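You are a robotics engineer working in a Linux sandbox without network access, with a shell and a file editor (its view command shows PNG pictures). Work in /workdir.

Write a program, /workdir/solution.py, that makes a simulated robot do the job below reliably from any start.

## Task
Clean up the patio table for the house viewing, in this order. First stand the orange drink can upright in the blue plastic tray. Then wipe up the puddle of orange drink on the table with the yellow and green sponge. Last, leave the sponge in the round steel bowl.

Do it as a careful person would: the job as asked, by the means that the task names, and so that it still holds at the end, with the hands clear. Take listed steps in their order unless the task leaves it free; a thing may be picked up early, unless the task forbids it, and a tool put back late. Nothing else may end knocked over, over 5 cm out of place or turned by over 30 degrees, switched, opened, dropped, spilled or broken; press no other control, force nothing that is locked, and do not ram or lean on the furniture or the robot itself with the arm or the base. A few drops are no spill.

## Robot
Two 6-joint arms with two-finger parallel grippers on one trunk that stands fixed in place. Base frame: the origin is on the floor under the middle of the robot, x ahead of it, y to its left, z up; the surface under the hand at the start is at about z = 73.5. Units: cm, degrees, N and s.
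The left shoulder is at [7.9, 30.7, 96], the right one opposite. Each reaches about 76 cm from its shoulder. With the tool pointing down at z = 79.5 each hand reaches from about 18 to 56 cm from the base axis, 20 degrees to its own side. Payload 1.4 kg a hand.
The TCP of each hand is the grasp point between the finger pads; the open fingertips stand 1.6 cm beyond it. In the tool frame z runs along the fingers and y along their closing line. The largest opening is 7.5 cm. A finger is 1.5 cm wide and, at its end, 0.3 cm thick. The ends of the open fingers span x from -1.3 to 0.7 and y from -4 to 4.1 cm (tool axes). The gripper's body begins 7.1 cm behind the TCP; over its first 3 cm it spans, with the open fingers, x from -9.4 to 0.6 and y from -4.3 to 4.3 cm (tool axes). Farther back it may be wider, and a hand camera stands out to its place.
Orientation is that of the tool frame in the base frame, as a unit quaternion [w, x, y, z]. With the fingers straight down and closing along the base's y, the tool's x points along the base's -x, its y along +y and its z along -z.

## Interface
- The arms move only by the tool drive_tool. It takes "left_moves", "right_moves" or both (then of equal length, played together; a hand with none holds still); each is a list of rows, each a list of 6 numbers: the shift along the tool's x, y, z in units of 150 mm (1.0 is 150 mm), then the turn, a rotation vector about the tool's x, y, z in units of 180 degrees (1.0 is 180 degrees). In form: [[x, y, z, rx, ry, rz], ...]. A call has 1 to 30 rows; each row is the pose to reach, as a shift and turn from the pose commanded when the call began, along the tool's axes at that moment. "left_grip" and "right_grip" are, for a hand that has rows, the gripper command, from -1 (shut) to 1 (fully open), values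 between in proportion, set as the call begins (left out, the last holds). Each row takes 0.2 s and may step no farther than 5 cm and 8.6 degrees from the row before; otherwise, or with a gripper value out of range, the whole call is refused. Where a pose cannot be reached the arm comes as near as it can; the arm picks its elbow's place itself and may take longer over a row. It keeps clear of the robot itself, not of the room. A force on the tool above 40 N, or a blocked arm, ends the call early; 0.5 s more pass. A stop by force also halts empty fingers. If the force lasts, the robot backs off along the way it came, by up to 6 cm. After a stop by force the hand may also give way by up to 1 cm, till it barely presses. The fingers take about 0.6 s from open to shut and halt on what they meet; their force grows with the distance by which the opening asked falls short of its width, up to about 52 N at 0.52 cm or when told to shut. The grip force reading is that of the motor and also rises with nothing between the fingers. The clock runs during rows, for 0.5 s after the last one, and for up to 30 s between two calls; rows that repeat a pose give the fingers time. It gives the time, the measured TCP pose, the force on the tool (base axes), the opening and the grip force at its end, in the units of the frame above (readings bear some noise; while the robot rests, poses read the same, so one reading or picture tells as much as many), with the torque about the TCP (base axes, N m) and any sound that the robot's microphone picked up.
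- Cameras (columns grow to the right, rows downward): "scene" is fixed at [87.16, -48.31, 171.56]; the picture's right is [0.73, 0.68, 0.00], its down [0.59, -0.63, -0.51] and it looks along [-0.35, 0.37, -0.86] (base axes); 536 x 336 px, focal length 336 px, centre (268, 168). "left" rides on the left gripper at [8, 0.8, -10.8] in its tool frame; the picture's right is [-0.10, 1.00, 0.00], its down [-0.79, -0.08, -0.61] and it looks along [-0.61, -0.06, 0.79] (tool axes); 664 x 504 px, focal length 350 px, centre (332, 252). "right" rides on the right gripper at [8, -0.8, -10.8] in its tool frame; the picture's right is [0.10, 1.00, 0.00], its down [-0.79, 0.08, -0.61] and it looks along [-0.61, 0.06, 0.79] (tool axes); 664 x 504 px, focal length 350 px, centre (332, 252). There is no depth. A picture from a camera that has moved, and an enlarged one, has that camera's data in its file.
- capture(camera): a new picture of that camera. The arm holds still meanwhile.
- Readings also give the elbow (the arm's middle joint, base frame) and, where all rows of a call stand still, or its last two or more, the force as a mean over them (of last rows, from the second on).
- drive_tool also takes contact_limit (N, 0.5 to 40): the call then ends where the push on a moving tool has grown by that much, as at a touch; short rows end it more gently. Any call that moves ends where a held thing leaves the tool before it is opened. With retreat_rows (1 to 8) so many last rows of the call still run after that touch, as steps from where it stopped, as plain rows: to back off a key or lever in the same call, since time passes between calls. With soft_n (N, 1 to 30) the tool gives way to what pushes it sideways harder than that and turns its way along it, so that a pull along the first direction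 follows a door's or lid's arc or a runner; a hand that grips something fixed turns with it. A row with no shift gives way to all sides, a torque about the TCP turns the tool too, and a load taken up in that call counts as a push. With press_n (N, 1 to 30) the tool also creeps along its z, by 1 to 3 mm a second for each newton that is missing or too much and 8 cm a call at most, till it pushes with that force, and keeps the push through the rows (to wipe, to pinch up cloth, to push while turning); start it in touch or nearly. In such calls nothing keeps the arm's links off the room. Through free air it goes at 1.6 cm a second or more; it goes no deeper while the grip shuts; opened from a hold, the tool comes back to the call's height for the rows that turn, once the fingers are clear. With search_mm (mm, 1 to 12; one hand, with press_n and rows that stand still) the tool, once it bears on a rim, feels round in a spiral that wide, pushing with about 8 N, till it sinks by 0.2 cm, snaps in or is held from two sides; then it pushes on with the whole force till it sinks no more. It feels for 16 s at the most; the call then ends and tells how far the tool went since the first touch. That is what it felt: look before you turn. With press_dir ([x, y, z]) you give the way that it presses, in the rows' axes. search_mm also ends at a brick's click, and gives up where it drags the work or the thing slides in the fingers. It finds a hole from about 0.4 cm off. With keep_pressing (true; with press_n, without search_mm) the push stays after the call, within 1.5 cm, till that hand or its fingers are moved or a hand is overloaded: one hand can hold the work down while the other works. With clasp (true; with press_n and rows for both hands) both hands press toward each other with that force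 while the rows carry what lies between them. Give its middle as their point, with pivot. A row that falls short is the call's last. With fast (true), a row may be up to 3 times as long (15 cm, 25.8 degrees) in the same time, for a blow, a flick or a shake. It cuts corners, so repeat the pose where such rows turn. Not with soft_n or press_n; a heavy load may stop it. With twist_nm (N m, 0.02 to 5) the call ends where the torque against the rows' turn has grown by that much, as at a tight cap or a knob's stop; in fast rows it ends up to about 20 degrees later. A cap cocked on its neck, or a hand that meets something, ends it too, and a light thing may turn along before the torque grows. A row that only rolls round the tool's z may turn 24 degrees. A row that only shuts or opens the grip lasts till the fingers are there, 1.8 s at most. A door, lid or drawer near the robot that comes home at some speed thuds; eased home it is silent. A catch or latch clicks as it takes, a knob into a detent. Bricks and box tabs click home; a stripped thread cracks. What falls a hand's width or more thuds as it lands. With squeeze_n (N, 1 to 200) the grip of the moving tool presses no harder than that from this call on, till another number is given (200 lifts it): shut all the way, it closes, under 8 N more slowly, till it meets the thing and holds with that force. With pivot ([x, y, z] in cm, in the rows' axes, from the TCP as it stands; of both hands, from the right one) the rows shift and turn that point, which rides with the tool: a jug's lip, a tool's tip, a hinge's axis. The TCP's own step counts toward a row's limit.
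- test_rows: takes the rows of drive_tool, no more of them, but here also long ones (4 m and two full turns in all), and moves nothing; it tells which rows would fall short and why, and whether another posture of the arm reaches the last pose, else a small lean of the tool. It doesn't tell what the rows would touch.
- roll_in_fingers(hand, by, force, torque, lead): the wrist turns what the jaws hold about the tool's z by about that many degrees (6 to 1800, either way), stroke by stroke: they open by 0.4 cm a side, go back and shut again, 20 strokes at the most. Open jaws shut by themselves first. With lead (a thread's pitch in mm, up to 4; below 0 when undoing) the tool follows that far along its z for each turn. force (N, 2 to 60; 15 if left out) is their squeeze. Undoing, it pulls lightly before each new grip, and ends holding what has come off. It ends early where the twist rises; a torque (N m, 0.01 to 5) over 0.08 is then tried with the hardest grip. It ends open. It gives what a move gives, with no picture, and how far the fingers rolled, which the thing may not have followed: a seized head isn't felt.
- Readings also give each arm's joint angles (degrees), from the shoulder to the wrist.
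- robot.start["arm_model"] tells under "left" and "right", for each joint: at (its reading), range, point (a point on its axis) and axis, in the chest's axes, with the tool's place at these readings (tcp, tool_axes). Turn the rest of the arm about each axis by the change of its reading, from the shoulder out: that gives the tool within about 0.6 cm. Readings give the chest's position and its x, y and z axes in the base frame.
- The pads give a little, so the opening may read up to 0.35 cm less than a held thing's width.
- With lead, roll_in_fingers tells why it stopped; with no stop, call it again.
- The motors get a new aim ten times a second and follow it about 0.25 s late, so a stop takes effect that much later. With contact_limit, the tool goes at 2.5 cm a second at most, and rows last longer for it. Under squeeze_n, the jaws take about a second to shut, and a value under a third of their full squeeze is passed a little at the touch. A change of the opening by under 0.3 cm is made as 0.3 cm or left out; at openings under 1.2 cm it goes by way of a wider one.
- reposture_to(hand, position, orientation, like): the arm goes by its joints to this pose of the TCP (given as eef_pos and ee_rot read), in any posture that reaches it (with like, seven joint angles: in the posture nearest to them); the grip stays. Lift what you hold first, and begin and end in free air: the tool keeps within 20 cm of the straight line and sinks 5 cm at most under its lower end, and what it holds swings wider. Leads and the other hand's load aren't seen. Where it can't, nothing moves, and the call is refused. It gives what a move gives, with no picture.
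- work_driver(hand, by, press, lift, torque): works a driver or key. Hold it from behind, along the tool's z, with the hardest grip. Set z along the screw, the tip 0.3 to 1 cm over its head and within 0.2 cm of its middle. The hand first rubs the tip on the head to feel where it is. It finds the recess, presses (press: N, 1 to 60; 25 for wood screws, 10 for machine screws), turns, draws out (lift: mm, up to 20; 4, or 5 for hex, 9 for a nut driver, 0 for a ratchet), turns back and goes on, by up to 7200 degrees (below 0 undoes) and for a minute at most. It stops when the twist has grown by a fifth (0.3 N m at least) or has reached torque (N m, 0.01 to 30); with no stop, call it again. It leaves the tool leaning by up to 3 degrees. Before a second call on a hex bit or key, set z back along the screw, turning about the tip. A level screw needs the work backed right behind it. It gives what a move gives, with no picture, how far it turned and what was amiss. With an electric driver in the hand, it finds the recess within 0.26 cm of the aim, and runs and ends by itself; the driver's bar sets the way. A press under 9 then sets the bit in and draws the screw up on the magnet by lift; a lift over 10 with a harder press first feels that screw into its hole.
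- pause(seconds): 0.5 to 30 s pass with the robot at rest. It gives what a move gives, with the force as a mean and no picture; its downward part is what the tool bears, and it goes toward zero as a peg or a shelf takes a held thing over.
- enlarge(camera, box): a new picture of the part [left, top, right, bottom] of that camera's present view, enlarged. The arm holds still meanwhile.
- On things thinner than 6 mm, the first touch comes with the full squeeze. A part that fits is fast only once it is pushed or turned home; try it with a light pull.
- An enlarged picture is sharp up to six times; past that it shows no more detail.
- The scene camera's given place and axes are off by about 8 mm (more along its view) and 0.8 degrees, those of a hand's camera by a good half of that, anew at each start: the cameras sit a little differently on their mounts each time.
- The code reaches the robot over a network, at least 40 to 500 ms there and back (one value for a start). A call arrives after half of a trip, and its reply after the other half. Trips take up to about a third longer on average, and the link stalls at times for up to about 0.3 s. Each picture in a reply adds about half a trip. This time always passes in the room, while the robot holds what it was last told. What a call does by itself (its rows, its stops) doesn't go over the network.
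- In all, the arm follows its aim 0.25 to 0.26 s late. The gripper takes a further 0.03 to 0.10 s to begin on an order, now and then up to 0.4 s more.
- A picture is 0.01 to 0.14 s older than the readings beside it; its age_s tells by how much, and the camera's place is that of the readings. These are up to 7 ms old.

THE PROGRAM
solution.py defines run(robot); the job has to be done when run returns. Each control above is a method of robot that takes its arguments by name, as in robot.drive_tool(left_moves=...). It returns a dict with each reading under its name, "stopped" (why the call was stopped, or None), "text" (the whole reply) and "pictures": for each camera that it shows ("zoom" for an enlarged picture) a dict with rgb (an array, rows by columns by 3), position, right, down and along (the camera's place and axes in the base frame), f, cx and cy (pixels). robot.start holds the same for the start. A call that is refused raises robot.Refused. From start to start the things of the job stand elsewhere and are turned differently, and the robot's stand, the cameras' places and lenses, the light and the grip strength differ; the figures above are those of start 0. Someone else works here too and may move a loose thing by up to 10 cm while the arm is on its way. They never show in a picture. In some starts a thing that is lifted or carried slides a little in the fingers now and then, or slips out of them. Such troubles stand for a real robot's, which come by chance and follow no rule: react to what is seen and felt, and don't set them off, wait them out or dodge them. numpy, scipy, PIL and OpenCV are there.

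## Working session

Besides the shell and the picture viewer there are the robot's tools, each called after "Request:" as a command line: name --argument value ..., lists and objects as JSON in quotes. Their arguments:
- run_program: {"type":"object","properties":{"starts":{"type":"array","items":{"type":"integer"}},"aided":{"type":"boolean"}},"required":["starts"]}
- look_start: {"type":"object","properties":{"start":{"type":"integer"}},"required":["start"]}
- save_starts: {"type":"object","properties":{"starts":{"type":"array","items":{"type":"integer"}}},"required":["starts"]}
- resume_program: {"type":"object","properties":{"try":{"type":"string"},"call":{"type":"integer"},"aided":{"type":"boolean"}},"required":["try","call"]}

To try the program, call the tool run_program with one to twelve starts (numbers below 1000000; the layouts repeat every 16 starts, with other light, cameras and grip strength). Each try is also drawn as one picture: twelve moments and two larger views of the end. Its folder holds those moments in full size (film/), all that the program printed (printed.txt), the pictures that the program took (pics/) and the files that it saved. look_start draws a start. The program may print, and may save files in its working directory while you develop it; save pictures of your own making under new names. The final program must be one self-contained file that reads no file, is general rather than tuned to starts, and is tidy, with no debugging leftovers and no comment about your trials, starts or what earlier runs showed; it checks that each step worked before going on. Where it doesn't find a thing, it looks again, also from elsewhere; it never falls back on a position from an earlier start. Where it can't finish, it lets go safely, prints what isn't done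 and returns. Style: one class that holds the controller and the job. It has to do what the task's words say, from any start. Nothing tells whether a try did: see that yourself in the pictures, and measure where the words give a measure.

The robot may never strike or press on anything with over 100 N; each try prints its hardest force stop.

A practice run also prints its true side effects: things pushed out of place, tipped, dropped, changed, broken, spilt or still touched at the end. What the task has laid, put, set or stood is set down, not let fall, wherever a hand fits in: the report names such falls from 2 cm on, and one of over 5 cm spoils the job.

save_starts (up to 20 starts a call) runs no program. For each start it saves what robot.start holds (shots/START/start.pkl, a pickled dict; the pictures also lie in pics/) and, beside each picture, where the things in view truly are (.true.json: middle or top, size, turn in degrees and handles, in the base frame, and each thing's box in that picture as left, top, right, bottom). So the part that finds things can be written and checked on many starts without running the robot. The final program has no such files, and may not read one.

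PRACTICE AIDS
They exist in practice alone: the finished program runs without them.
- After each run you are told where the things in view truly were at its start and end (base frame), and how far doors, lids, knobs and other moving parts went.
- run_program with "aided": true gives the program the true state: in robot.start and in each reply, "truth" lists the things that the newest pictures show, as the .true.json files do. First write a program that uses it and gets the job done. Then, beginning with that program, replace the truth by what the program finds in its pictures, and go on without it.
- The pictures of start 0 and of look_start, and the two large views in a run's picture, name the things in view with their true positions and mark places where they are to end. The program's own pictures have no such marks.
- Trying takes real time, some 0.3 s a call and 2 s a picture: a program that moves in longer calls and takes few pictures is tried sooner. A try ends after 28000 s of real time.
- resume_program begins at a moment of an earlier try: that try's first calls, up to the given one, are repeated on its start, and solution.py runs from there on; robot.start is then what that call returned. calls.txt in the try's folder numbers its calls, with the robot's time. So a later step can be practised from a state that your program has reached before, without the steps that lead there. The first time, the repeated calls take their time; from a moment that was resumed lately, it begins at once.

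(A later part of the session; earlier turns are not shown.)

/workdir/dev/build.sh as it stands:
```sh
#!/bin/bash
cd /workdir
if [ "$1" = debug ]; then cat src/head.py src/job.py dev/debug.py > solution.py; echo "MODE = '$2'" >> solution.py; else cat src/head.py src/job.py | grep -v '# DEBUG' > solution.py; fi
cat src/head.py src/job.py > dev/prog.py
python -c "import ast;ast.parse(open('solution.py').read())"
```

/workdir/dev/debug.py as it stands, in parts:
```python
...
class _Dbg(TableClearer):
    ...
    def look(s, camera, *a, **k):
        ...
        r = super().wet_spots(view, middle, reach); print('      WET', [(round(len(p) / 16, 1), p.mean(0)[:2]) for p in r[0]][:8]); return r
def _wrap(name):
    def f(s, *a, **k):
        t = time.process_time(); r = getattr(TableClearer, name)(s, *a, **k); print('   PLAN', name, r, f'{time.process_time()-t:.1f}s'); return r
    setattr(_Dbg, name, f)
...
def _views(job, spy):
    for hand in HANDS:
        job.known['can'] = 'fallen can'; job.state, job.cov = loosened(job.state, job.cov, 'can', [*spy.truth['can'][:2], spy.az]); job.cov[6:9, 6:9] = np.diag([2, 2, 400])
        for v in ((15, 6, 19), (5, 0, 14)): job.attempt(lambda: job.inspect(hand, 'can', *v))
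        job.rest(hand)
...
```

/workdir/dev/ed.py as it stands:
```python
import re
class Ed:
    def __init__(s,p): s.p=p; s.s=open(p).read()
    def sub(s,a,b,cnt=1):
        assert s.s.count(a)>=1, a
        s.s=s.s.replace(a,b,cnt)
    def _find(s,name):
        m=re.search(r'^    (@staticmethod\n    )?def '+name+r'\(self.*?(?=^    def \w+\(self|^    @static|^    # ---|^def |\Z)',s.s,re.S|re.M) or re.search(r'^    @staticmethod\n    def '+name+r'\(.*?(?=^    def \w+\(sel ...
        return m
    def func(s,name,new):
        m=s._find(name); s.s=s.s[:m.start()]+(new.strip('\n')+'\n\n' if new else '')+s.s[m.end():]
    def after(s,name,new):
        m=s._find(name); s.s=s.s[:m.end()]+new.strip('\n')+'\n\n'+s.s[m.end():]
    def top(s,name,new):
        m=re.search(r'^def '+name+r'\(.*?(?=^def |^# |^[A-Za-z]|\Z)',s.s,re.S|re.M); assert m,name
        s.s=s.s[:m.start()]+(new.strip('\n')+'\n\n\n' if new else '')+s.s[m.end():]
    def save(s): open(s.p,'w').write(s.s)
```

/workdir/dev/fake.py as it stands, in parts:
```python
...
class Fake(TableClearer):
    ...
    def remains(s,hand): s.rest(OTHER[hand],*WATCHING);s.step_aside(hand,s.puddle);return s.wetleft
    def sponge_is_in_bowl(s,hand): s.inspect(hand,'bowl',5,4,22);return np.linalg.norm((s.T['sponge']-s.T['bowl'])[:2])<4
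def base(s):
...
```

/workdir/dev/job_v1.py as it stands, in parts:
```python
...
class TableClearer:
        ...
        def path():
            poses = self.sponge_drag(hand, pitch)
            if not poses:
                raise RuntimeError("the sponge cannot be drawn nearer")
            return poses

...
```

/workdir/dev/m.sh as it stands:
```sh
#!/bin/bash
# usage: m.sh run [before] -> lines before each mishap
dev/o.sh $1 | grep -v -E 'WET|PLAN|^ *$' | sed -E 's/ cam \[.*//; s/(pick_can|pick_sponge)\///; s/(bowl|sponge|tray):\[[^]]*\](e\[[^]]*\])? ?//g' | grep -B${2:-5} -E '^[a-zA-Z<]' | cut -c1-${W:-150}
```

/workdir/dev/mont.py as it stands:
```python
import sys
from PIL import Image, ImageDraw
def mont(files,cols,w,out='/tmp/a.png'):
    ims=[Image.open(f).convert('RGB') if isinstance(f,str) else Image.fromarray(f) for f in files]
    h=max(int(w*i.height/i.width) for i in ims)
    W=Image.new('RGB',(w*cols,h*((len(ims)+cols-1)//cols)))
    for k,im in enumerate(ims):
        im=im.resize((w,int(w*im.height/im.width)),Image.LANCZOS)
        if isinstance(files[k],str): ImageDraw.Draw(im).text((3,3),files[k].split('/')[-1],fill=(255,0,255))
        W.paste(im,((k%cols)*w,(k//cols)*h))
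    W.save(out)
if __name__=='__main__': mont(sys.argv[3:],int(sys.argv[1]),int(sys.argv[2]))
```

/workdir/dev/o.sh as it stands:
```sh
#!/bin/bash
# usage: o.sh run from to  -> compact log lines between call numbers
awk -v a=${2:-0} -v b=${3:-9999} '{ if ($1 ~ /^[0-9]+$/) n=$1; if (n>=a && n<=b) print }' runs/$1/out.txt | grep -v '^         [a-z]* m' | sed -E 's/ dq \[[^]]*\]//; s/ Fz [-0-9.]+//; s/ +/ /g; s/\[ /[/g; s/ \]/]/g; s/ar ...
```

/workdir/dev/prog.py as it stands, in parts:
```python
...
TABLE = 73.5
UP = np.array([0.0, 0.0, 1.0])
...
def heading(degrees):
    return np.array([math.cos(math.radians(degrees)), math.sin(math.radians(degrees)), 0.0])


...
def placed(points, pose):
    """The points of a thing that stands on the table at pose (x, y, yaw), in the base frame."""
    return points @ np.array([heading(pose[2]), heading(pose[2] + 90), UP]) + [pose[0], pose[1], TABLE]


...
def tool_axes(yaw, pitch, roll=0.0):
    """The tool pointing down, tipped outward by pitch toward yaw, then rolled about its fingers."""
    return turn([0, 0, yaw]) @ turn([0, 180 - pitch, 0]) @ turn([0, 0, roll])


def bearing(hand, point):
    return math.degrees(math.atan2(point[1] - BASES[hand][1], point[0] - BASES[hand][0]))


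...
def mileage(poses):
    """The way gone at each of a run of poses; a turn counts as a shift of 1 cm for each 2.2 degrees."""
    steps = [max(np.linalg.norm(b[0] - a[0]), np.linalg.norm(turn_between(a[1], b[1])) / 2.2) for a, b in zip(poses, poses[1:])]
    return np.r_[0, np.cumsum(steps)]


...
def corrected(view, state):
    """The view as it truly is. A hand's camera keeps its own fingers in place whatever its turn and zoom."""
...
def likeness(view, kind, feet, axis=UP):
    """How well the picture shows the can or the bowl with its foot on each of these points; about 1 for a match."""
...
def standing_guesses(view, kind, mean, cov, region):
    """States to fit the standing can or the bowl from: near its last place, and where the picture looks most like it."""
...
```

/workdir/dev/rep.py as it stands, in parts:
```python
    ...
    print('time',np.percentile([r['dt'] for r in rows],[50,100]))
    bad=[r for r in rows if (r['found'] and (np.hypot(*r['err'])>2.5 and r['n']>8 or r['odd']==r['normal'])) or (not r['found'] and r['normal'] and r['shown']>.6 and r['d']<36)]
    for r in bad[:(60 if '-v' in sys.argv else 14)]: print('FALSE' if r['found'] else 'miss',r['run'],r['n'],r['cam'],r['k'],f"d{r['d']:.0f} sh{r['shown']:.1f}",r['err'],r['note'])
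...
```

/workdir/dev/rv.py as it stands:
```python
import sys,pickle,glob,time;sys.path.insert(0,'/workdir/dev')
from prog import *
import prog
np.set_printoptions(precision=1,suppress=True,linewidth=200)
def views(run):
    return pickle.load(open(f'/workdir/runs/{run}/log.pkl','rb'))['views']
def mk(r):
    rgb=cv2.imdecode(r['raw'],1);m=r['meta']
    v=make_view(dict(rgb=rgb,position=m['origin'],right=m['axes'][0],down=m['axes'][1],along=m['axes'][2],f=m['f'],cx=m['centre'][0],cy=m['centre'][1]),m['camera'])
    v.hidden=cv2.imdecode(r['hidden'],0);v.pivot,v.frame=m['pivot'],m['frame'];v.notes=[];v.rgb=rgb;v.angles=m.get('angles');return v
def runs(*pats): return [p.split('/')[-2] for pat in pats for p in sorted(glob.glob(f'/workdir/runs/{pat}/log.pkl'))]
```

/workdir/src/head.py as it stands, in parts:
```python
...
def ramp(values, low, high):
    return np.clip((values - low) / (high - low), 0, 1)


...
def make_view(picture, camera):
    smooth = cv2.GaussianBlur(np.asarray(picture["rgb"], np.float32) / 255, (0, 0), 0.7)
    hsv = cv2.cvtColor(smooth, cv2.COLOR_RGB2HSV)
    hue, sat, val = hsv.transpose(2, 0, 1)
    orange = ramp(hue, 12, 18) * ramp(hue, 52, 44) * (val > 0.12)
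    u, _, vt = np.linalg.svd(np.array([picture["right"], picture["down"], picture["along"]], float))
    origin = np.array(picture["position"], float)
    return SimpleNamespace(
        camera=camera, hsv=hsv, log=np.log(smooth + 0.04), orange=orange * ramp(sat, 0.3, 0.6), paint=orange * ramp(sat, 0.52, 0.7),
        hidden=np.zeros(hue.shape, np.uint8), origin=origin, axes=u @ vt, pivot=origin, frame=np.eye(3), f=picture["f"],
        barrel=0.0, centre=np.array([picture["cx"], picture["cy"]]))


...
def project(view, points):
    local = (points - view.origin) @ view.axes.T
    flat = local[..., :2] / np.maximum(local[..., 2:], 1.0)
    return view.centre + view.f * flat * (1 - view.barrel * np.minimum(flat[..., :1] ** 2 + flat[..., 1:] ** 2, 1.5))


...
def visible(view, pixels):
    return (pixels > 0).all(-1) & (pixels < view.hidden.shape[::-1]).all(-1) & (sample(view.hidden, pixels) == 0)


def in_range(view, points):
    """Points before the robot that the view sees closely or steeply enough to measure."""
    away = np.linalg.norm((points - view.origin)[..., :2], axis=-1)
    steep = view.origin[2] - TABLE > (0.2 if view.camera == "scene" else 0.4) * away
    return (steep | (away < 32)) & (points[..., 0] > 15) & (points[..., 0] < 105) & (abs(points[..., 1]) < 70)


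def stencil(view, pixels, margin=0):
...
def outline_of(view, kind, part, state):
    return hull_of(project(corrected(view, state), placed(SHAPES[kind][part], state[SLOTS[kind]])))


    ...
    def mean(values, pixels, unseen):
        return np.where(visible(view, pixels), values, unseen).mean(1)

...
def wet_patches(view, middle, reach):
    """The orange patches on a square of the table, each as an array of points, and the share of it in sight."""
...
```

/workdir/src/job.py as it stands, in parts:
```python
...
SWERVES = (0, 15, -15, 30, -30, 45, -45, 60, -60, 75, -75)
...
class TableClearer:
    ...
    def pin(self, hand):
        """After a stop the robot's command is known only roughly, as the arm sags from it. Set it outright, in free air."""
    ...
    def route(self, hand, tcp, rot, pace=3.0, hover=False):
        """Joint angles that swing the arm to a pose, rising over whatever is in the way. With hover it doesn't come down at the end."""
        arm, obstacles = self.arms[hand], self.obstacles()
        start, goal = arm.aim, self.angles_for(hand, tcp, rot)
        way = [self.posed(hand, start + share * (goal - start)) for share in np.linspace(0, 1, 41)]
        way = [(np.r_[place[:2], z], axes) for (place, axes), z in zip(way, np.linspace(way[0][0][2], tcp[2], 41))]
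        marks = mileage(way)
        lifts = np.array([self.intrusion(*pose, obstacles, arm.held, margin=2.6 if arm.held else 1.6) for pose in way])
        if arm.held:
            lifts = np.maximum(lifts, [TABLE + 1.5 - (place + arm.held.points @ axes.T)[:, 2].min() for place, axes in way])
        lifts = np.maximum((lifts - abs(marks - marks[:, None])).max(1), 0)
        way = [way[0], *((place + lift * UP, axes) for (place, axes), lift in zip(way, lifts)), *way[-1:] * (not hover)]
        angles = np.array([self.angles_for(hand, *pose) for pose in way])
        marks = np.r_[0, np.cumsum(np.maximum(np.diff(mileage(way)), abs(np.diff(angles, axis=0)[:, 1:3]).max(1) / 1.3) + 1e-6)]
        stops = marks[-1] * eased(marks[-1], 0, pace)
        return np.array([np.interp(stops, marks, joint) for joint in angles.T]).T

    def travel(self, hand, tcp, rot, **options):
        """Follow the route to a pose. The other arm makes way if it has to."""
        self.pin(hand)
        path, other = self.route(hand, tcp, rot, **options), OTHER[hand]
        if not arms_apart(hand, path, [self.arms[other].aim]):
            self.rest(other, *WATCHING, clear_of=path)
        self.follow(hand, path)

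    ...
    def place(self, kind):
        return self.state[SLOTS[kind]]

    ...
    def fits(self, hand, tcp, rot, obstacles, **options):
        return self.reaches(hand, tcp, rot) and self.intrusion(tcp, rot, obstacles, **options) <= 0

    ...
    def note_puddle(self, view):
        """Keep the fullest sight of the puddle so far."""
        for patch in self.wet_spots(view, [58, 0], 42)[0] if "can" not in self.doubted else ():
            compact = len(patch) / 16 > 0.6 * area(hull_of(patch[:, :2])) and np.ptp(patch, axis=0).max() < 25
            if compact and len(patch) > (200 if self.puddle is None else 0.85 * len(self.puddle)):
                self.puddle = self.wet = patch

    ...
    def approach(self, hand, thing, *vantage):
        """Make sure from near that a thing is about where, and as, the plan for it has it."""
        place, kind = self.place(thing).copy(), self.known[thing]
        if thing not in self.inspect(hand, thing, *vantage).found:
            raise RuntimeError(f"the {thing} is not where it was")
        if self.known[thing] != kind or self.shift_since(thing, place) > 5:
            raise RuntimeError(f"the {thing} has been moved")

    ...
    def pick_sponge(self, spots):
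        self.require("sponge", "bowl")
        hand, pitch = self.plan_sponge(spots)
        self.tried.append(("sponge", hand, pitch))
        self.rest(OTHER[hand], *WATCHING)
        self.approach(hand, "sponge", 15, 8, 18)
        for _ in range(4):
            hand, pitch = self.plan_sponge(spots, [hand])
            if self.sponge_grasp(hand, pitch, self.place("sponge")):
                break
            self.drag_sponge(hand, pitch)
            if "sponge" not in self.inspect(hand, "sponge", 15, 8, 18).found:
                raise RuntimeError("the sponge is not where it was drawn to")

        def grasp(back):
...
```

Request:
run_program --starts '[16,17,18,19,20,21,23,25,27,28]' --aided true

```text
start 16: the program ran to its end; ended at 120 s after 45 calls; force stops 0; side effects: cold can tipped; sponge was laid on the spill, not wiped over it; picture: runs/023_start16/film.png
truly, at the start (base frame, cm): drink can middle [62.2, 8.8, 79.3], turned 50.0 degrees; blue plastic tray middle [80.5, -25.0, 76.2], turned -132.0 degrees; sponge middle [47.9, -29.6, 75.1]; dog bowl middle [35.6, -10.4, 76.2], turned -129.0 degrees
truly, at the end (base frame, cm): drink can middle [57.0, 0.1, 76.8], turned 116.0 degrees; blue plastic tray middle [80.5, -25.0, 76.2], turned -132.0 degrees; sponge middle [47.9, -29.6, 75.1]; dog bowl middle [35.6, -10.4, 76.2], turned -129.0 degrees
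truly, parts that move: drink can ring pull turns from 0 (shut) to 100 (open) degrees: -0 at the start, -0 to -0 on the way, -0 at the end
TOPPLED right [56.  0.] az 27
TRUTH [ 57.    0.1 116.   76.8  90. ]

start 17: the program ran to its end; ended at 141 s after 57 calls; force stops 0; side effects: cold can tipped; sponge was laid on the spill, not wiped over it; picture: runs/023_start17/film.png
truly, at the start (base frame, cm): drink can middle [55.4, 5.9, 79.3], turned 35.0 degrees; blue plastic tray middle [75.1, 10.4, 76.2], turned 113.0 degrees; sponge middle [62.6, -23.8, 75.1]; dog bowl middle [42.0, -26.0, 76.2], turned 180.0 degrees; drink can ring pull middle [55.1, 6.3, 84.9], turned to -0.0 degrees (shut 0.0, open 100.0)
truly, at the end (base frame, cm): drink can middle [66.2, 8.9, 76.8], turned -158.0 degrees; blue plastic tray middle [76.9, 11.1, 76.2], turned 112.0 degrees; sponge middle [62.6, -23.8, 75.1]; dog bowl middle [42.0, -26.0, 76.2], turned 180.0 degrees
truly, parts that move: drink can ring pull turns from 0 (shut) to 100 (open) degrees: -0 at the start, -0 to -0 on the way, -0 at the end
pick can: the can has been moved
TOPPLED left [59.  9.] az 286
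TRUTH [  66.2    8.9 -158.    76.8   90. ]
<lambda>: the can is out of reach

start 18: the program ran to its end; ended at 125 s after 49 calls; force stops 0; side effects: cold can tipped; sponge was laid on the spill, not wiped over it; picture: runs/023_start18/film.png
truly, at the start (base frame, cm): drink can middle [41.4, 10.0, 79.3], turned -93.0 degrees; blue plastic tray middle [64.6, 37.4, 76.2], turned -78.0 degrees; sponge middle [72.3, 12.9, 75.1]; dog bowl middle [62.2, -9.9, 76.2], turned -135.0 degrees; drink can ring pull middle [41.9, 9.9, 84.9], turned to -0.0 degrees (shut 0.0, open 100.0)
truly, at the end (base frame, cm): drink can middle [55.4, 1.2, 76.8], turned -80.0 degrees; blue plastic tray middle [64.6, 37.4, 76.2], turned -78.0 degrees; sponge middle [72.3, 12.9, 75.1]; dog bowl middle [62.3, -10.1, 76.2], turned -135.0 degrees
truly, parts that move: drink can ring pull turns from 0 (shut) to 100 (open) degrees: -0 at the start, -0 to -0 on the way, -0 at the end
TOPPLED left [47. 18.] az 20
TRUTH [ 55.4   1.2 -80.   76.8  90. ]

start 19: the program ran to its end; ended at 108 s after 42 calls; force stops 0; side effects: cold can tipped; sponge was laid on the spill, not wiped over it; picture: runs/023_start19/film.png
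truly, at the start (base frame, cm): drink can middle [51.2, 0.8, 79.3], turned 4.0 degrees; blue plastic tray middle [82.6, -24.2, 76.2], turned -40.0 degrees; sponge middle [55.6, -36.8, 75.1]; dog bowl middle [36.1, -11.7, 76.2], turned 54.0 degrees
truly, at the end (base frame, cm): drink can middle [29.9, -56.1, 76.8], turned -123.0 degrees; blue plastic tray middle [82.6, -24.2, 76.2], turned -40.0 degrees; sponge middle [55.6, -36.8, 75.1]; dog bowl middle [36.1, -11.7, 76.2], turned 54.0 degrees; drink can ring pull middle [25.5, -52.5, 77.0], turned to -0.0 degrees (shut 0.0, open 100.0)
truly, parts that move: drink can ring pull turns from 0 (shut) to 100 (open) degrees: -0 at the start, -0 to -0 on the way, -0 at the end
TOPPLED right [68. -6.] az 115
TRUTH [  29.9  -56.1 -123.    76.8   90. ]
<lambda>: the can is out of reach
<lambda>: the can is out of reach

start 20: the program ran to its end; ended at 100 s after 46 calls; force stops 0; side effects: cold can tipped; sponge was laid on the spill, not wiped over it; picture: runs/023_start20/film.png
truly, at the start (base frame, cm): drink can middle [51.1, 5.0, 79.3], turned 64.0 degrees; blue plastic tray middle [78.3, 6.0, 76.2], turned 18.0 degrees; sponge middle [66.6, -27.4, 75.1]; dog bowl middle [34.3, -26.7, 76.2], turned 100.0 degrees; drink can ring pull middle [50.6, 5.2, 84.9], turned to -0.0 degrees (shut 0.0, open 100.0)
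truly, at the end (base frame, cm): drink can middle [43.6, 26.8, 76.8], turned 122.0 degrees; blue plastic tray middle [78.3, 6.0, 76.2], turned 18.0 degrees; sponge middle [66.6, -27.4, 75.1]; dog bowl middle [34.3, -26.7, 76.2], turned 100.0 degrees; drink can ring pull middle [38.9, 23.7, 76.3], turned to -0.0 degrees (shut 0.0, open 100.0)
truly, parts that move: drink can ring pull turns from 0 (shut) to 100 (open) degrees: -0 at the start, -0 to -0 on the way, -0 at the end
TOPPLED left [59.  6.] az 248
TRUTH [ 43.6  26.8 122.   76.8  90. ]
<lambda>: the can is out of reach

start 21: the program ran to its end; ended at 168 s after 78 calls; force stops 0; side effects: cold can tipped; sponge was laid on the spill, not wiped over it; picture: runs/023_start21/film.png
truly, at the start (base frame, cm): drink can middle [42.3, 29.8, 79.3], turned -179.0 degrees; blue plastic tray middle [65.8, 34.2, 76.2], turned 5.0 degrees; sponge middle [67.7, 1.9, 75.1]; dog bowl middle [56.5, -10.1, 76.2], turned -133.0 degrees; drink can ring pull middle [42.4, 29.2, 84.9], turned to -0.0 degrees (shut 0.0, open 100.0)
truly, at the end (base frame, cm): drink can middle [46.0, 39.7, 76.8], turned -171.0 degrees; blue plastic tray middle [65.8, 34.2, 76.2], turned 5.0 degrees; sponge middle [67.7, 1.9, 75.1]; dog bowl middle [56.5, -10.1, 76.2], turned -133.0 degrees
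truly, parts that move: drink can ring pull turns from 0 (shut) to 100 (open) degrees: -0 at the start, -0 to -0 on the way, -0 at the end
pick can: the can is not where it was
pick can: the can is not where it was
pick can: the can is not where it was
TOPPLED left [47. 33.] az 84
TRUTH [  46.    39.7 -171.    76.8   90. ]
<lambda>: the can is out of reach
<lambda>: the can is out of reach

start 23: the program ran to its end; ended at 112 s after 44 calls; force stops 0; side effects: cold can tipped; sponge was laid on the spill, not wiped over it; picture: runs/023_start23/film.png
truly, at the start (base frame, cm): drink can middle [37.3, 31.5, 79.3], turned -43.0 degrees; blue plastic tray middle [57.6, 55.5, 76.2], turned 61.0 degrees; sponge middle [74.4, 26.6, 75.1]; dog bowl middle [47.9, 5.2, 76.2], turned 54.0 degrees; drink can ring pull middle [37.7, 31.9, 84.9], turned to -0.0 degrees (shut 0.0, open 100.0)
truly, at the end (base frame, cm): drink can middle [51.7, 45.6, 76.8], turned -120.0 degrees; blue plastic tray middle [58.6, 57.2, 76.2], turned 60.0 degrees; sponge middle [74.4, 26.6, 75.1]; dog bowl middle [47.9, 5.2, 76.2], turned 54.0 degrees
truly, parts that move: drink can ring pull turns from 0 (shut) to 100 (open) degrees: -0 at the start, -0 to -0 on the way, -0 at the end
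TOPPLED left [44. 42.] az 311
TRUTH [  51.7   45.6 -120.    76.8   90. ]
<lambda>: the can is out of reach
<lambda>: the can is out of reach

start 25: the program ran to its end; ended at 113 s after 49 calls; force stops 0; side effects: cold can tipped; sponge was laid on the spill, not wiped over it; picture: runs/023_start25/film.png
truly, at the start (base frame, cm): drink can middle [47.8, 15.2, 79.3], turned 11.0 degrees; blue plastic tray middle [68.2, 9.9, 76.2], turned 69.0 degrees; sponge middle [63.7, -14.7, 75.1]; dog bowl middle [37.0, -26.0, 76.2], turned 180.0 degrees; drink can ring pull middle [47.7, 15.7, 84.9], turned to -0.0 degrees (shut 0.0, open 100.0)
truly, at the end (base frame, cm): drink can middle [56.6, 12.8, 76.8], turned -168.0 degrees; blue plastic tray middle [69.0, 9.6, 76.2], turned 71.0 degrees; sponge middle [63.7, -14.7, 75.1]; dog bowl middle [37.0, -26.0, 76.2], turned 180.0 degrees
truly, parts that move: drink can ring pull turns from 0 (shut) to 100 (open) degrees: -0 at the start, -0 to -0 on the way, -0 at the end
TOPPLED left [50. 15.] az 285
TRUTH [  56.6   12.8 -168.    76.8   90. ]

start 27: the program ran to its end; ended at 112 s after 51 calls; force stops 0; side effects: cold can tipped; cold can on the floor; sponge was laid on the spill, not wiped over it; picture: runs/023_start27/film.png
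truly, at the start (base frame, cm): drink can middle [51.7, 2.8, 79.3], turned 58.0 degrees; blue plastic tray middle [71.5, 5.8, 76.2], turned 135.0 degrees; sponge middle [55.5, -35.4, 75.1]; dog bowl middle [37.0, -31.0, 76.2], turned 180.0 degrees; drink can ring pull middle [51.2, 3.1, 84.9], turned to -0.0 degrees (shut 0.0, open 100.0)
truly, at the end (base frame, cm): blue plastic tray middle [71.5, 5.8, 76.2], turned 135.0 degrees; sponge middle [55.5, -35.4, 75.1]; dog bowl middle [37.0, -31.0, 76.2], turned 180.0 degrees
truly, parts that move: drink can ring pull turns from 0 (shut) to 100 (open) degrees: -0 at the start, -0 to -0 on the way, -0 at the end
pick can: the can has been moved
TOPPLED left [53.  3.] az 72
TRUTH [ 91.5 -34.7 146.    3.3  90. ]
<lambda>: the can is out of reach
<lambda>: the can is out of reach
<lambda>: the can is out of reach
<lambda>: the can is out of reach

start 28: the program ran to its end; ended at 85 s after 38 calls; force stops 0; side effects: cold can tipped; cold can on the floor; sponge was laid on the spill, not wiped over it; picture: runs/023_start28/film.png
truly, at the start (base frame, cm): drink can middle [51.1, 17.1, 79.3], turned -82.0 degrees; blue plastic tray middle [75.1, 15.1, 76.2], turned -10.0 degrees; sponge middle [53.5, -21.6, 75.1]; dog bowl middle [37.0, -26.0, 76.2], turned 180.0 degrees; drink can ring pull middle [51.7, 17.2, 84.9], turned to -0.0 degrees (shut 0.0, open 100.0)
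truly, at the end (base frame, cm): blue plastic tray middle [75.1, 15.1, 76.2], turned -10.0 degrees; sponge middle [53.5, -21.6, 75.1]; dog bowl middle [37.0, -26.0, 76.2], turned 180.0 degrees
truly, parts that move: drink can ring pull turns from 0 (shut) to 100 (open) degrees: -0 at the start, -0 to -0 on the way, -0 at the end
TOPPLED left [56. 12.] az 229
TRUTH [  9.2 124.2  30.    3.3  90. ]
<lambda>: the can is out of reach
<lambda>: the can is out of reach
<lambda>: the can is out of reach
<lambda>: the can is out of reach
```

```bash
cd /workdir; dev/m.sh 023_start21 3 | head -16; grep -B0 -A1 -E 'LOOK' runs/023_start21/out.txt | grep -A1 -E '^ ?(1[0-9]|2[0-9]|3[0-9]|4[0-9]) LOOK left' | grep '^   ' | sed -E 's/(tray|bowl|[a-z_]*sponge) m[^|]*\|?//g; s/ +/ /g' | cut -c1-150; for r in runs/023_*; do grep -A2 -m1 'close_in' $r/out.txt >/dev/null; awk '/close_in/{f=1} f&&/LOOK/{g=1;next} g&&/^         [a-z]/{printf "%s %s %s %s; ", $2,$3,$5,$7; g=0; if(++c==2) exit}' $r/out.txt; grep -m1 'PLAN plan_can' $r/out.txt; done; ls runs/023_start21/v*
```

```text
 11 LOOK left 0.9s 
 12 t28 l approach/inspect/travel at [33.9 29.8 90.3] err [-0.4 -0.1 -0.2] g 7.49 0.1
 13 LOOK left 1.6s 
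pick can: the can is not where it was
--
 22 LOOK left 0.8s 
 23 t54 l approach/inspect/travel at [33.8 29.8 90.3] err [-0.3 0. -0.2] g 7.49 0.0
 24 LOOK left 1.5s 
pick can: the can is not where it was
--
 33 LOOK left 0.5s 
 34 t80 l approach/inspect/travel at [33.9 29.9 90.3] err [-0.3 0.1 -0.2] g 7.49 0.1
 35 LOOK left 1.2s 
pick can: the can is not where it was
--
 62 t129 l <module>/_topple/let_go at [47.1 37.5 80.9] err [0. -0.1 -0.] g 6.5 33.3
 
 can m0.42 a0.60 st3.5 sh1.01 mv0 sc0.62 [43.3 29.5 12.8] | fallen_can m0.44 a0.81 st0.1 sh1.02 mv1 sc0.56 [ 44.9 30. 185.5] | 
 can m0.79 a0.95 st0.5 sh0.63 mv0 sc1.17 [ 42.3 29.8 -10. ] | 
 
 can m0.45 a0.64 st3.0 sh1.01 mv0 sc0.68 [ 43.4 29.4 -69.3] | fallen_can m0.45 a0.80 st0.2 sh1.01 mv1 sc0.57 [ 44.7 28.9 167.5] | 
 can m0.81 a0.93 st0.8 sh0.66 mv0 sc1.18 [ 42.3 29.9 -27.1] | 
 
 can m0.44 a0.62 st2.9 sh1.01 mv0 sc0.66 [ 43.3 29.5 -49.8] | fallen_can m0.43 a0.83 st0.1 sh1.02 mv1 sc0.57 [ 44.7 28.9 168.1] | 
 can m0.82 a0.94 st0.5 sh0.65 mv0 sc1.19 [ 42.2 29.9 -13.9] | 
 
 can m0.69 a0.93 st0.7 sh1.01 mv0 sc1.06 [ 42.2 29.6 -50.5] | fallen_can m0.41 a0.73 st0.0 sh1.02 mv1 sc0.50 [44.4 30. 6.5] | 
 REL can before [-3.48, -0.08, 4.26] after [-3.42, -0.04, 4.02] radial 0.0
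m0.68 a0.93 sh0.48 sc1.05; m0.84 a0.93 sh0.89 sc1.21;    PLAN plan_can ('right', 70) 0.4s
m0.73 a0.97 sh0.71 sc0.97; m0.87 a0.91 sh0.99 sc1.24;    PLAN plan_can ('left', 65) 0.5s
m0.96 a0.95 sh1.01 sc1.33; m0.99 a0.93 sh1.01 sc1.36;    PLAN plan_can ('left', 40) 0.0s
m0.79 a0.93 sh0.43 sc1.15; m0.95 a0.98 sh0.92 sc1.34;    PLAN plan_can ('right', 75) 0.8s
m0.70 a0.94 sh0.60 sc1.07; m0.80 a0.98 sh1.01 sc1.19;    PLAN plan_can ('left', 70) 0.6s
m0.63 a0.84 sh0.82 sc0.96; m0.84 a0.91 sh1.01 sc1.20;    PLAN plan_can ('left', 40) 0.0s
m0.84 a0.93 sh1.01 sc1.20; m0.87 a0.96 sh1.01 sc1.25;    PLAN plan_can ('left', 40) 0.0s
m0.78 a0.91 sh0.89 sc1.14; m0.95 a0.95 sh1.01 sc1.33;    PLAN plan_can ('left', 50) 0.1s
m0.72 a0.91 sh1.02 sc0.89; m0.87 a0.94 sh1.03 sc1.25;    PLAN plan_can ('left', 55) 0.3s
m0.87 a0.91 sh0.90 sc1.23; m0.89 a0.94 sh1.01 sc1.24;    PLAN plan_can ('left', 60) 0.3s
runs/023_start21/v005_scene.jpg
runs/023_start21/v007_left.jpg
runs/023_start21/v009_right.jpg
runs/023_start21/v011_left.jpg
runs/023_start21/v013_left.jpg
runs/023_start21/v016_scene.jpg
runs/023_start21/v018_left.jpg
runs/023_start21/v020_right.jpg
runs/023_start21/v022_left.jpg
runs/023_start21/v024_left.jpg
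runs/023_start21/v027_scene.jpg
runs/023_start21/v029_left.jpg
runs/023_start21/v031_right.jpg
runs/023_start21/v033_left.jpg
runs/023_start21/v035_left.jpg
runs/023_start21/v038_scene.jpg
runs/023_start21/v040_left.jpg
runs/023_start21/v042_right.jpg
runs/023_start21/v044_left.jpg
runs/023_start21/v046_left.jpg
runs/023_start21/v048_left.jpg
runs/023_start21/v052_left.jpg
runs/023_start21/v068_scene.jpg
runs/023_start21/v070_left.jpg
runs/023_start21/v072_right.jpg
runs/023_start21/v074_left.jpg
runs/023_start21/v076_left.jpg
```

```bash
cd /workdir/dev; python mont.py 3 560 ../runs/023_start21/v0{13,46,48}*.jpg; cat > /tmp/t6.py <<'E'
import sys;sys.path[:0]=['/workdir/dev']
from rv import *
V={r['n']:r for r in views('023_start21')}
r=V[13];v=mk(r);m,c,k=r['before']
reg=lambda p:np.linalg.norm(p[...,:2]-m[6:8],axis=-1)<17
for g in standing_guesses(v,'can',m,c,reg): print(g[6:8],likeness(corrected(v,g),'can',placed(np.zeros(3),g[6:9])[None]).round(2).tolist(),g[23:26]-m[23:26])
print(m[6:8],r['truth']['can'])
cv2.imwrite('/tmp/b.png',np.hstack([v.rgb[...,::-1],np.dstack([v.orange*255]*3).astype(np.uint8),np.dstack([v.paint*255]*3).astype(np.uint8)])[:330])
a=cv2.imread('/tmp/a.png');b=cv2.imread('/tmp/b.png');b=cv2.resize(b,(a.shape[1],b.shape[0]*a.shape[1]//b.shape[1]));cv2.imwrite('/tmp/a.png',np.vstack([a[:300],b]))
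E
python /tmp/t6.py
```

```text
[42.3 29.4] [0.6499999761581421] [0.5 0.  0.9]
[42.2 29.4] [0.699999988079071] [0.5 0.  0.9]
[37.4 28.8] [0.44999998807907104] [-1.3 -0.1 -2.1]
[42.3 29.8] [  42.3   29.8 -179.    79.3    0. ]
```

View /tmp/a.png

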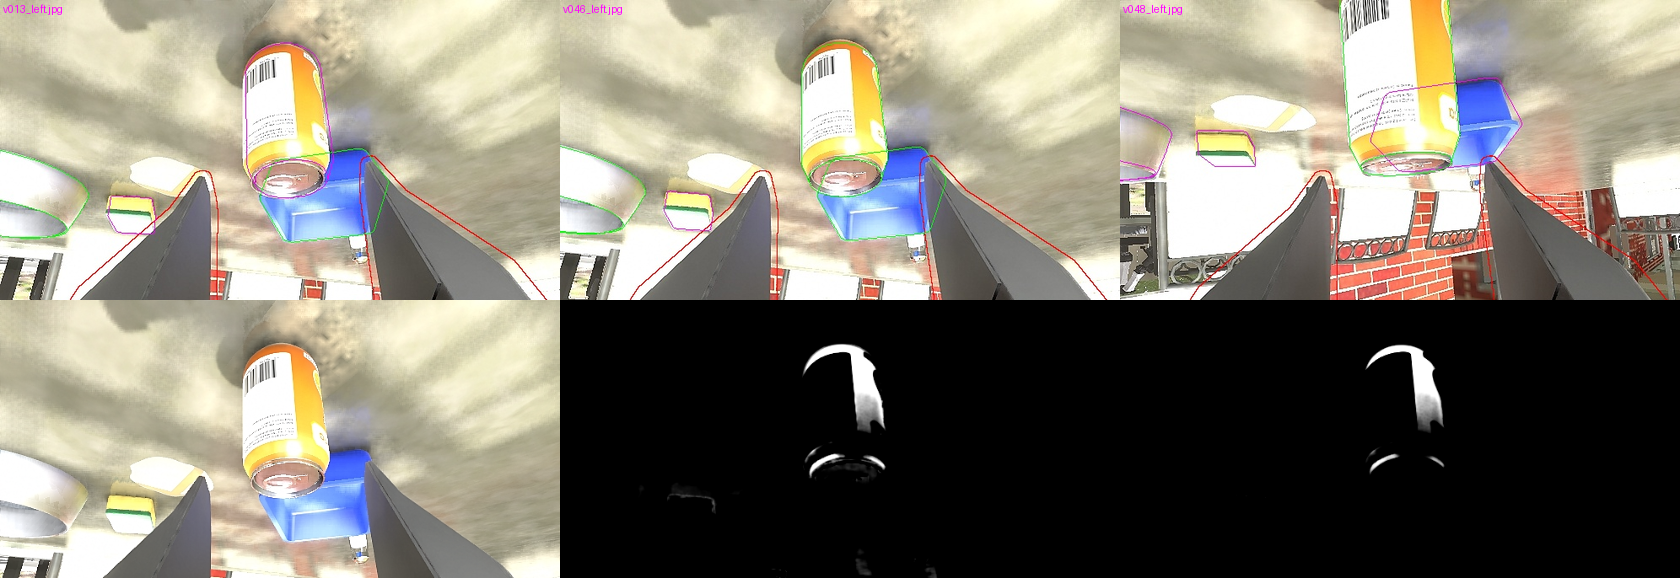

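```bash
cd /workdir/dev; export OMP_NUM_THREADS=1; cat > /tmp/e.py <<'E'
import sys;sys.path[:0]=['/workdir/dev']
from ed import Ed
e=Ed('/workdir/src/head.py')
e.sub('''    orange = ramp(hue, 12, 18) * ramp(hue, 52, 44) * (val > 0.12)
''','''    orange = ramp(hue, 12, 18) * ramp(hue - 14 * ramp(val, 0.96, 0.99), 52, 44) * (val > 0.12)  # glare turns it yellow
''')
e.save()
E
python /tmp/e.py; ./build.sh debug; sed -i "s/np.hypot(\*r\['err'\])>2.5/np.hypot(*r['err'])>3.6/" rep.py; python rep.py '023_*' '022_start9*' '022_start10[14]' '021_start8*' | cut -c1-170; cat > /tmp/t7.py <<'E'
import sys;sys.path[:0]=['/workdir/dev']
from rv import *
from kin0 import load
for run in runs('017*','02*'):
    V=views(run);P=V[min(4,len(V)-1)]['puddle'];o=[]
    if P is None: print(run,'none');continue
    for r in V[:5]:
        v=mk(r);cv=corrected(v,r['after'][0])
        for k in r['after'][1].values(): cv.hidden=cv.hidden|stencil(v,outline_of(v,k,0,r['after'][0]),3)
        px=project(cv,P);vis=(visible(cv,px)&in_range(cv,P)).mean()
        if vis<.6: continue
        ps,_=wet_patches(cv,[58,0],42);a=max([len(p) for p in ps if np.linalg.norm(p.mean(0)-P.mean(0))<7],default=0)
        o.append(f'{v.camera[0]}{a/len(P)/vis:.1f}')
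    if any(float(x[1:])<.75 for x in o) or len(o)<2 or len(P)<1300: print(run,len(P)//16,*o)
E
python /tmp/t7.py
```

```text
tray   scene 58/58 err mean [-0.35, 0.11] p50,90,100 [1.   1.71 4.59] strain [0.1  0.89 2.4 ] score [1.07, 1.23]
tray   far   155/158 err mean [-0.3, 0.18] p50,90,100 [0.92 1.3  2.18] strain [0.3 1.  3. ] score [1.17, 1.26]
sponge scene 41/42 err mean [-0.05, 0.3] p50,90,100 [1.14 1.66 2.4 ] strain [0.1 0.4 1.1] score [0.97, 1.13]
sponge far   137/141 err mean [-0.35, 0.42] p50,90,100 [1.17 1.76 2.54] strain [0.3  2.04 5.8 ] score [1.09, 1.24]
sponge near  35/35 err mean [-0.63, 0.29] p50,90,100 [0.94 1.52 1.62] strain [0.5  1.38 1.9 ] score [1.2, 1.27]
can    scene 34/37 err mean [-0.12, -0.0] p50,90,100 [0.89 1.56 4.1 ] strain [0.15 0.8  1.5 ] score [0.94, 1.12]
can    far   116/116 err mean [0.13, 0.18] p50,90,100 [0.78 1.31 2.16] strain [0.6  2.05 5.4 ] score [1.02, 1.2]
can    near  31/31 err mean [-0.05, 0.06] p50,90,100 [0.85 1.2  1.49] strain [0.3 0.7 1. ] score [0.96, 1.2]
bowl   scene 37/47 err mean [0.33, 0.23] p50,90,100 [1.01 1.56 1.77] strain [0.1  0.54 1.3 ] score [1.01, 1.17]
bowl   far   82/92 err mean [-0.32, 0.32] p50,90,100 [0.93 1.65 2.59] strain [0.7  4.15 6.9 ] score [1.03, 1.22]
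odd 30 of 45
time [0.75 2.34]
FALSE 022_start104 23 scene can d143 sh1.1 [-1.53 -3.8 ] can m0.67 a0.93 st0.5 sh1.06 mv0 sc1.04 [ 49.8  18.1 -29.2]
1 bad
017_start34 84 l1.0 l0.8 l0.2
017_start37 90 s1.1 l1.0 r0.2 l0.9 l0.3
017_start39 78 s1.3 l1.0 r1.1 l1.0
017_start40 93 r1.0 l0.4
020_start58 94 s1.0 l1.0 r0.5 r0.4
020_start72 33 l1.1 r0.6
020_start74 99 s1.0 l1.0 r0.2
021_start84 89 s1.1 l1.0 r0.3 l1.1
021_start86 92 l1.0 r0.2 l1.0
021_start89 93 s1.0 l1.0 r0.3 l0.4
021_start91 101 s1.0 l0.5 r0.2 l0.9
021_start92 none
021_start95 97 s1.0 l0.5 r0.3 l0.3
022_start101 77 s1.2 l1.1 r1.0 l1.1 l1.3
022_start103 85 s0.2 l1.0 r0.2 l1.1
022_start104 51 l1.1 r0.9 l1.3
022_start98 84 s0.6 l1.0 l0.8 l0.3
023_start18 83 s0.5 l1.0 l0.8 l0.8
023_start20 95 s1.0 l1.0 r0.2 l0.5
023_start21 95 s1.0 l0.1 r1.0 l0.1 l0.0
023_start23 83 s1.2 l0.9 r0.2 l1.0
023_start25 97 s1.0 l1.0 r0.6 l0.9
023_start27 101 s1.0 l0.3 r0.2 l0.2
023_start28 57 l1.0 r0.5 l0.3
```

```bash
cd /workdir/dev; export OMP_NUM_THREADS=1; cat > /tmp/e.py <<'E'
import sys;sys.path[:0]=['/workdir/dev']
from ed import Ed
e=Ed('/workdir/src/job.py')
e.func('inspect','''
    def inspect(self, hand, middle, pitch, back, up):
        """Look from a pose in which a hand's camera has a place on the table before the fingertips."""
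        middle, obstacles = np.r_[middle[:2], TABLE], self.obstacles()
        for more, swerve in itertools.product((*range(0, 25, 4), -8, -16, -24), SWERVES):
            yaw = bearing(hand, middle) + swerve
            pose = middle - (back + more / 2) * heading(yaw) + up * UP, tool_axes(yaw, pitch + more)
            if self.fits(hand, *pose, obstacles, margin=2):
                self.travel(hand, *pose)
                break
        return self.look(hand)
''')
e.sub('self.inspect(hand, thing, *vantage)','self.inspect(hand, place, *vantage)')
for t in ('tray','can','sponge','bowl'):
    e.s=e.s.replace(f'self.inspect(hand, "{t}",',f'self.inspect(hand, self.place("{t}"),')
e.sub('''        self.approach(hand, "sponge", 15, 8, 18)
''','''        if spots is self.puddle:
            self.note_puddle(self.inspect(hand, spots.mean(0), 5, 3, 20))
            spots = self.puddle
        self.approach(hand, "sponge", 15, 8, 18)
''')
e.sub('''        marks = np.r_[0, np.cumsum(np.maximum(np.diff(mileage(way)), abs(np.diff(angles, axis=0)[:, 1:3]).max(1) / 1.3) + 1e-6)]
''','''        steps = np.maximum(np.diff(mileage(way)), abs(np.diff(angles, axis=0)[:, 1:3]).max(1) / 1.3) + 1e-6
        if arm.held:  # what is carried stays high no longer than it must
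            steps /= 1 + ramp(np.array([place[2] for place, _ in way[1:]]) - tcp[2], 0.5, 2.5)
        marks = np.r_[0, np.cumsum(steps)]
''')
e.save()
e=Ed('/workdir/dev/fake.py')
e.sub("s.inspect(hand,'bowl',5,4,22)","s.inspect(hand,s.place('bowl'),5,4,22)")
e.save()
e=Ed('/workdir/dev/debug.py')
e.sub("job.inspect(hand, 'can', *v)","job.inspect(hand, job.place('can'), *v)")
e.sub("def _wrap(name):","""    def note_puddle(s, view):
        super().note_puddle(view); print('      PUD', None if s.puddle is None else len(s.puddle) // 16)
def _wrap(name):""")
e.save()
E
python /tmp/e.py; ./build.sh debug; python fake.py 2 move | cut -c1-250
```

```text
5.0 can[45,21,-178] tra[66,34,5] spo[72,-4,157] bow[56,-10,-133] pud[60, 12] 4s the sponge cannot be reached | Not done: wipe puddle, leave sponge in bowl.
7.0 can[31,25,-32] tra[58,56,61] spo[75,33,155] bow[48,5,54] pud[52, 27] 2s body stand_can_in_tray/pick_can/close_in/travel
15.0 can[35,27,138] tra[54,50,58] spo[71,6,46] bow[46,2,-42] pud[52, 19] 3s Not done: some of the puddle is left.
15.1 can[34,39,157] tra[54,50,58] spo[76,20,59] bow[46,2,-42] pud[52, 19] 3s Not done: some of the puddle is left.
32 runs 3 failed
```

Request:
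run_program --starts '[21,72,103,106,112,114,115,116,122,124]' --aided true

```text
start 21: the program ran to its end; ended at 187 s after 95 calls; force stops 0; side effects: none; picture: runs/024_start21/film.png
truly, at the start (base frame, cm): drink can middle [42.3, 29.8, 79.3], turned -179.0 degrees; blue plastic tray middle [65.8, 34.2, 76.2], turned 5.0 degrees; sponge middle [67.7, 1.9, 75.1]; dog bowl middle [56.5, -10.1, 76.2], turned -133.0 degrees; drink can ring pull middle [42.4, 29.2, 84.9], turned to -0.0 degrees (shut 0.0, open 100.0)
truly, at the end (base frame, cm): drink can middle [65.4, 34.2, 79.6], turned -175.0 degrees; blue plastic tray middle [65.8, 34.2, 76.2], turned 5.0 degrees; sponge middle [55.7, -9.0, 75.5]; dog bowl middle [56.5, -10.1, 76.2], turned -133.0 degrees; drink can ring pull middle [65.5, 33.6, 85.3], turned to -0.0 degrees (shut 0.0, open 100.0)
truly, parts that move: drink can ring pull turns from 0 (shut) to 100 (open) degrees: -0 at the start, -0 to -0 on the way, -0 at the end

start 72: the program ran to its end; ended at 199 s after 97 calls; force stops 0; side effects: none; picture: runs/024_start72/film.png
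truly, at the start (base frame, cm): drink can middle [49.5, 12.1, 79.3], turned -89.0 degrees; blue plastic tray middle [75.7, 8.2, 76.2], turned 143.0 degrees; sponge middle [68.0, -31.7, 75.1]; dog bowl middle [41.4, -26.8, 76.2], turned 177.0 degrees; drink can ring pull middle [50.1, 12.1, 84.9], turned to -0.0 degrees (shut 0.0, open 100.0)
truly, at the end (base frame, cm): drink can middle [72.8, 8.5, 79.6], turned -84.0 degrees; blue plastic tray middle [75.7, 8.2, 76.2], turned 143.0 degrees; sponge middle [41.4, -26.7, 75.5]; dog bowl middle [41.4, -26.8, 76.2], turned 177.0 degrees
truly, parts that move: drink can ring pull turns from 0 (shut) to 100 (open) degrees: -0 at the start, -0 to -0 on the way, -0 at the end

start 103: the program ran to its end; ended at 541 s after 237 calls; force stops 0; side effects: cold can tipped; blue tray was pushed out of place; cold can was dropped, not set down; sponge was laid on the spill, not wiped over it; drink can was let fall 8 cm into its place; picture: runs/024_start103/film.png
truly, at the start (base frame, cm): drink can middle [37.3, 31.5, 79.3], turned -43.0 degrees; blue plastic tray middle [57.6, 55.5, 76.2], turned 61.0 degrees; sponge middle [74.4, 26.6, 75.1]; dog bowl middle [47.9, 5.2, 76.2], turned 54.0 degrees; drink can ring pull middle [37.7, 31.9, 84.9], turned to -0.0 degrees (shut 0.0, open 100.0)
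truly, at the end (base frame, cm): drink can middle [56.4, 82.0, 76.8], turned 179.0 degrees; blue plastic tray middle [76.3, 77.6, 76.2], turned 36.0 degrees; sponge middle [74.4, 26.6, 75.1]; dog bowl middle [47.9, 5.2, 76.2], turned 54.0 degrees
truly, parts that move: drink can ring pull turns from 0 (shut) to 100 (open) degrees: -0 at the start, -0 to -0 on the way, -0 at the end
the tray is out of reach
stand can in tray: the can has been put down for a better grip
stand can in tray: the left arm stopped: stopped in row 9 (left hand): the held thing left the tool; the commanded pose is now the measured one
stand can in tray: cannot find the can or the tray
stand can in tray: cannot find the can or the tray
stand can in tray: cannot find the can or the tray
stand can in tray: cannot find the can or the tray
Not done: stand can in tray, wipe puddle, leave sponge in bowl.

start 106: the program ran to its end; ended at 257 s after 104 calls; force stops 0; side effects: none; picture: runs/024_start106/film.png
truly, at the start (base frame, cm): drink can middle [49.9, 5.7, 79.3], turned 151.0 degrees; blue plastic tray middle [75.7, -7.3, 76.2], turned 144.0 degrees; sponge middle [68.1, -31.1, 75.1]; dog bowl middle [38.2, -31.2, 76.2], turned 77.0 degrees; drink can ring pull middle [49.6, 5.2, 84.9], turned to -0.0 degrees (shut 0.0, open 100.0)
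truly, at the end (base frame, cm): drink can middle [74.4, -7.3, 79.6], turned 133.0 degrees; blue plastic tray middle [75.7, -7.3, 76.2], turned 144.0 degrees; sponge middle [39.2, -30.6, 75.5]; dog bowl middle [38.2, -31.2, 76.2], turned 77.0 degrees
truly, parts that move: drink can ring pull turns from 0 (shut) to 100 (open) degrees: -0 at the start, -0 to -0 on the way, -0 at the end
stand can in tray: the can has been moved

start 112: the program ran to its end; ended at 163 s after 78 calls; force stops 0; side effects: none; picture: runs/024_start112/film.png
truly, at the start (base frame, cm): drink can middle [62.2, 8.8, 79.3], turned 50.0 degrees; blue plastic tray middle [80.5, -25.0, 76.2], turned -132.0 degrees; sponge middle [47.9, -29.6, 75.1]; dog bowl middle [35.6, -10.4, 76.2], turned -129.0 degrees; drink can ring pull middle [61.7, 9.2, 84.9], turned to -0.0 degrees (shut 0.0, open 100.0)
truly, at the end (base frame, cm): drink can middle [77.0, -25.8, 79.6], turned 18.0 degrees; blue plastic tray middle [80.5, -25.0, 76.2], turned -132.0 degrees; sponge middle [36.6, -10.7, 75.5]; dog bowl middle [35.6, -10.4, 76.2], turned -129.0 degrees
truly, parts that move: drink can ring pull turns from 0 (shut) to 100 (open) degrees: -0 at the start, -0 to -0 on the way, -0 at the end

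start 114: the program ran to its end; ended at 205 s after 92 calls; force stops 0; side effects: none; picture: runs/024_start114/film.png
truly, at the start (base frame, cm): drink can middle [41.4, 10.0, 79.3], turned -93.0 degrees; blue plastic tray middle [64.6, 37.4, 76.2], turned -78.0 degrees; sponge middle [72.3, 12.9, 75.1]; dog bowl middle [62.2, -9.9, 76.2], turned -135.0 degrees; drink can ring pull middle [41.9, 9.9, 84.9], turned to -0.0 degrees (shut 0.0, open 100.0)
truly, at the end (base frame, cm): drink can middle [64.0, 37.5, 79.6], turned -56.0 degrees; blue plastic tray middle [64.6, 37.4, 76.2], turned -78.0 degrees; sponge middle [62.3, -10.0, 75.5]; dog bowl middle [62.0, -9.7, 76.2], turned -135.0 degrees; drink can ring pull middle [64.5, 37.8, 85.3], turned to -0.0 degrees (shut 0.0, open 100.0)
truly, parts that move: drink can ring pull turns from 0 (shut) to 100 (open) degrees: -0 at the start, -0 to -0 on the way, -0 at the end

start 115: the program ran to its end; ended at 187 s after 79 calls; force stops 0; side effects: none; picture: runs/024_start115/film.png
truly, at the start (base frame, cm): drink can middle [51.2, 0.8, 79.3], turned 4.0 degrees; blue plastic tray middle [82.6, -24.2, 76.2], turned -40.0 degrees; sponge middle [55.6, -36.8, 75.1]; dog bowl middle [36.1, -11.7, 76.2], turned 54.0 degrees; drink can ring pull middle [51.2, 1.4, 84.9], turned to -0.0 degrees (shut 0.0, open 100.0)
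truly, at the end (base frame, cm): drink can middle [78.7, -22.2, 79.6], turned -71.0 degrees; blue plastic tray middle [82.6, -24.2, 76.2], turned -40.0 degrees; sponge middle [37.1, -12.3, 75.5]; dog bowl middle [36.1, -11.7, 76.2], turned 54.0 degrees
truly, parts that move: drink can ring pull turns from 0 (shut) to 100 (open) degrees: -0 at the start, -0 to -0 on the way, -0 at the end

start 116: the program ran to its end; ended at 204 s after 95 calls; force stops 0; side effects: none; picture: runs/024_start116/film.png
truly, at the start (base frame, cm): drink can middle [51.1, 5.0, 79.3], turned 64.0 degrees; blue plastic tray middle [78.3, 6.0, 76.2], turned 18.0 degrees; sponge middle [66.6, -27.4, 75.1]; dog bowl middle [34.3, -26.7, 76.2], turned 100.0 degrees; drink can ring pull middle [50.6, 5.2, 84.9], turned to -0.0 degrees (shut 0.0, open 100.0)
truly, at the end (base frame, cm): drink can middle [74.1, 6.4, 79.6], turned 75.0 degrees; blue plastic tray middle [78.3, 6.0, 76.2], turned 18.0 degrees; sponge middle [36.4, -26.3, 75.5]; dog bowl middle [35.2, -26.6, 76.2], turned 100.0 degrees
truly, parts that move: drink can ring pull turns from 0 (shut) to 100 (open) degrees: -0 at the start, -0 to -0 on the way, -0 at the end
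wipe puddle: the sponge is out of reach

start 122: the program ran to its end; ended at 274 s after 132 calls; force stops 0; side effects: none; picture: runs/024_start122/film.png
truly, at the start (base frame, cm): drink can middle [49.9, 5.7, 79.3], turned 151.0 degrees; blue plastic tray middle [75.7, -7.3, 76.2], turned 144.0 degrees; sponge middle [68.1, -31.1, 75.1]; dog bowl middle [38.2, -31.2, 76.2], turned 77.0 degrees; drink can ring pull middle [49.6, 5.2, 84.9], turned to -0.0 degrees (shut 0.0, open 100.0)
truly, at the end (base frame, cm): drink can middle [71.2, -6.2, 79.6], turned 138.0 degrees; blue plastic tray middle [75.7, -7.3, 76.2], turned 144.0 degrees; sponge middle [37.8, -30.6, 77.1]; dog bowl middle [38.2, -31.2, 76.2], turned 77.0 degrees
truly, parts that move: drink can ring pull turns from 0 (shut) to 100 (open) degrees: -0 at the start, -0 to -0 on the way, -0 at the end
stand can in tray: the can has been moved
stand can in tray: the can has been moved

start 124: the program ran to its end; ended at 193 s after 86 calls; force stops 0; side effects: none; picture: runs/024_start124/film.png
truly, at the start (base frame, cm): drink can middle [51.1, 17.1, 79.3], turned -82.0 degrees; blue plastic tray middle [75.1, 15.1, 76.2], turned -10.0 degrees; sponge middle [53.5, -21.6, 75.1]; dog bowl middle [37.0, -26.0, 76.2], turned 180.0 degrees; drink can ring pull middle [51.7, 17.2, 84.9], turned to -0.0 degrees (shut 0.0, open 100.0)
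truly, at the end (base frame, cm): drink can middle [73.6, 15.5, 79.6], turned -78.0 degrees; blue plastic tray middle [75.1, 15.1, 76.2], turned -10.0 degrees; sponge middle [36.9, -25.6, 75.5]; dog bowl middle [37.0, -26.0, 76.2], turned 180.0 degrees
truly, parts that move: drink can ring pull turns from 0 (shut) to 100 (open) degrees: -0 at the start, -0 to -0 on the way, -0 at the end
```

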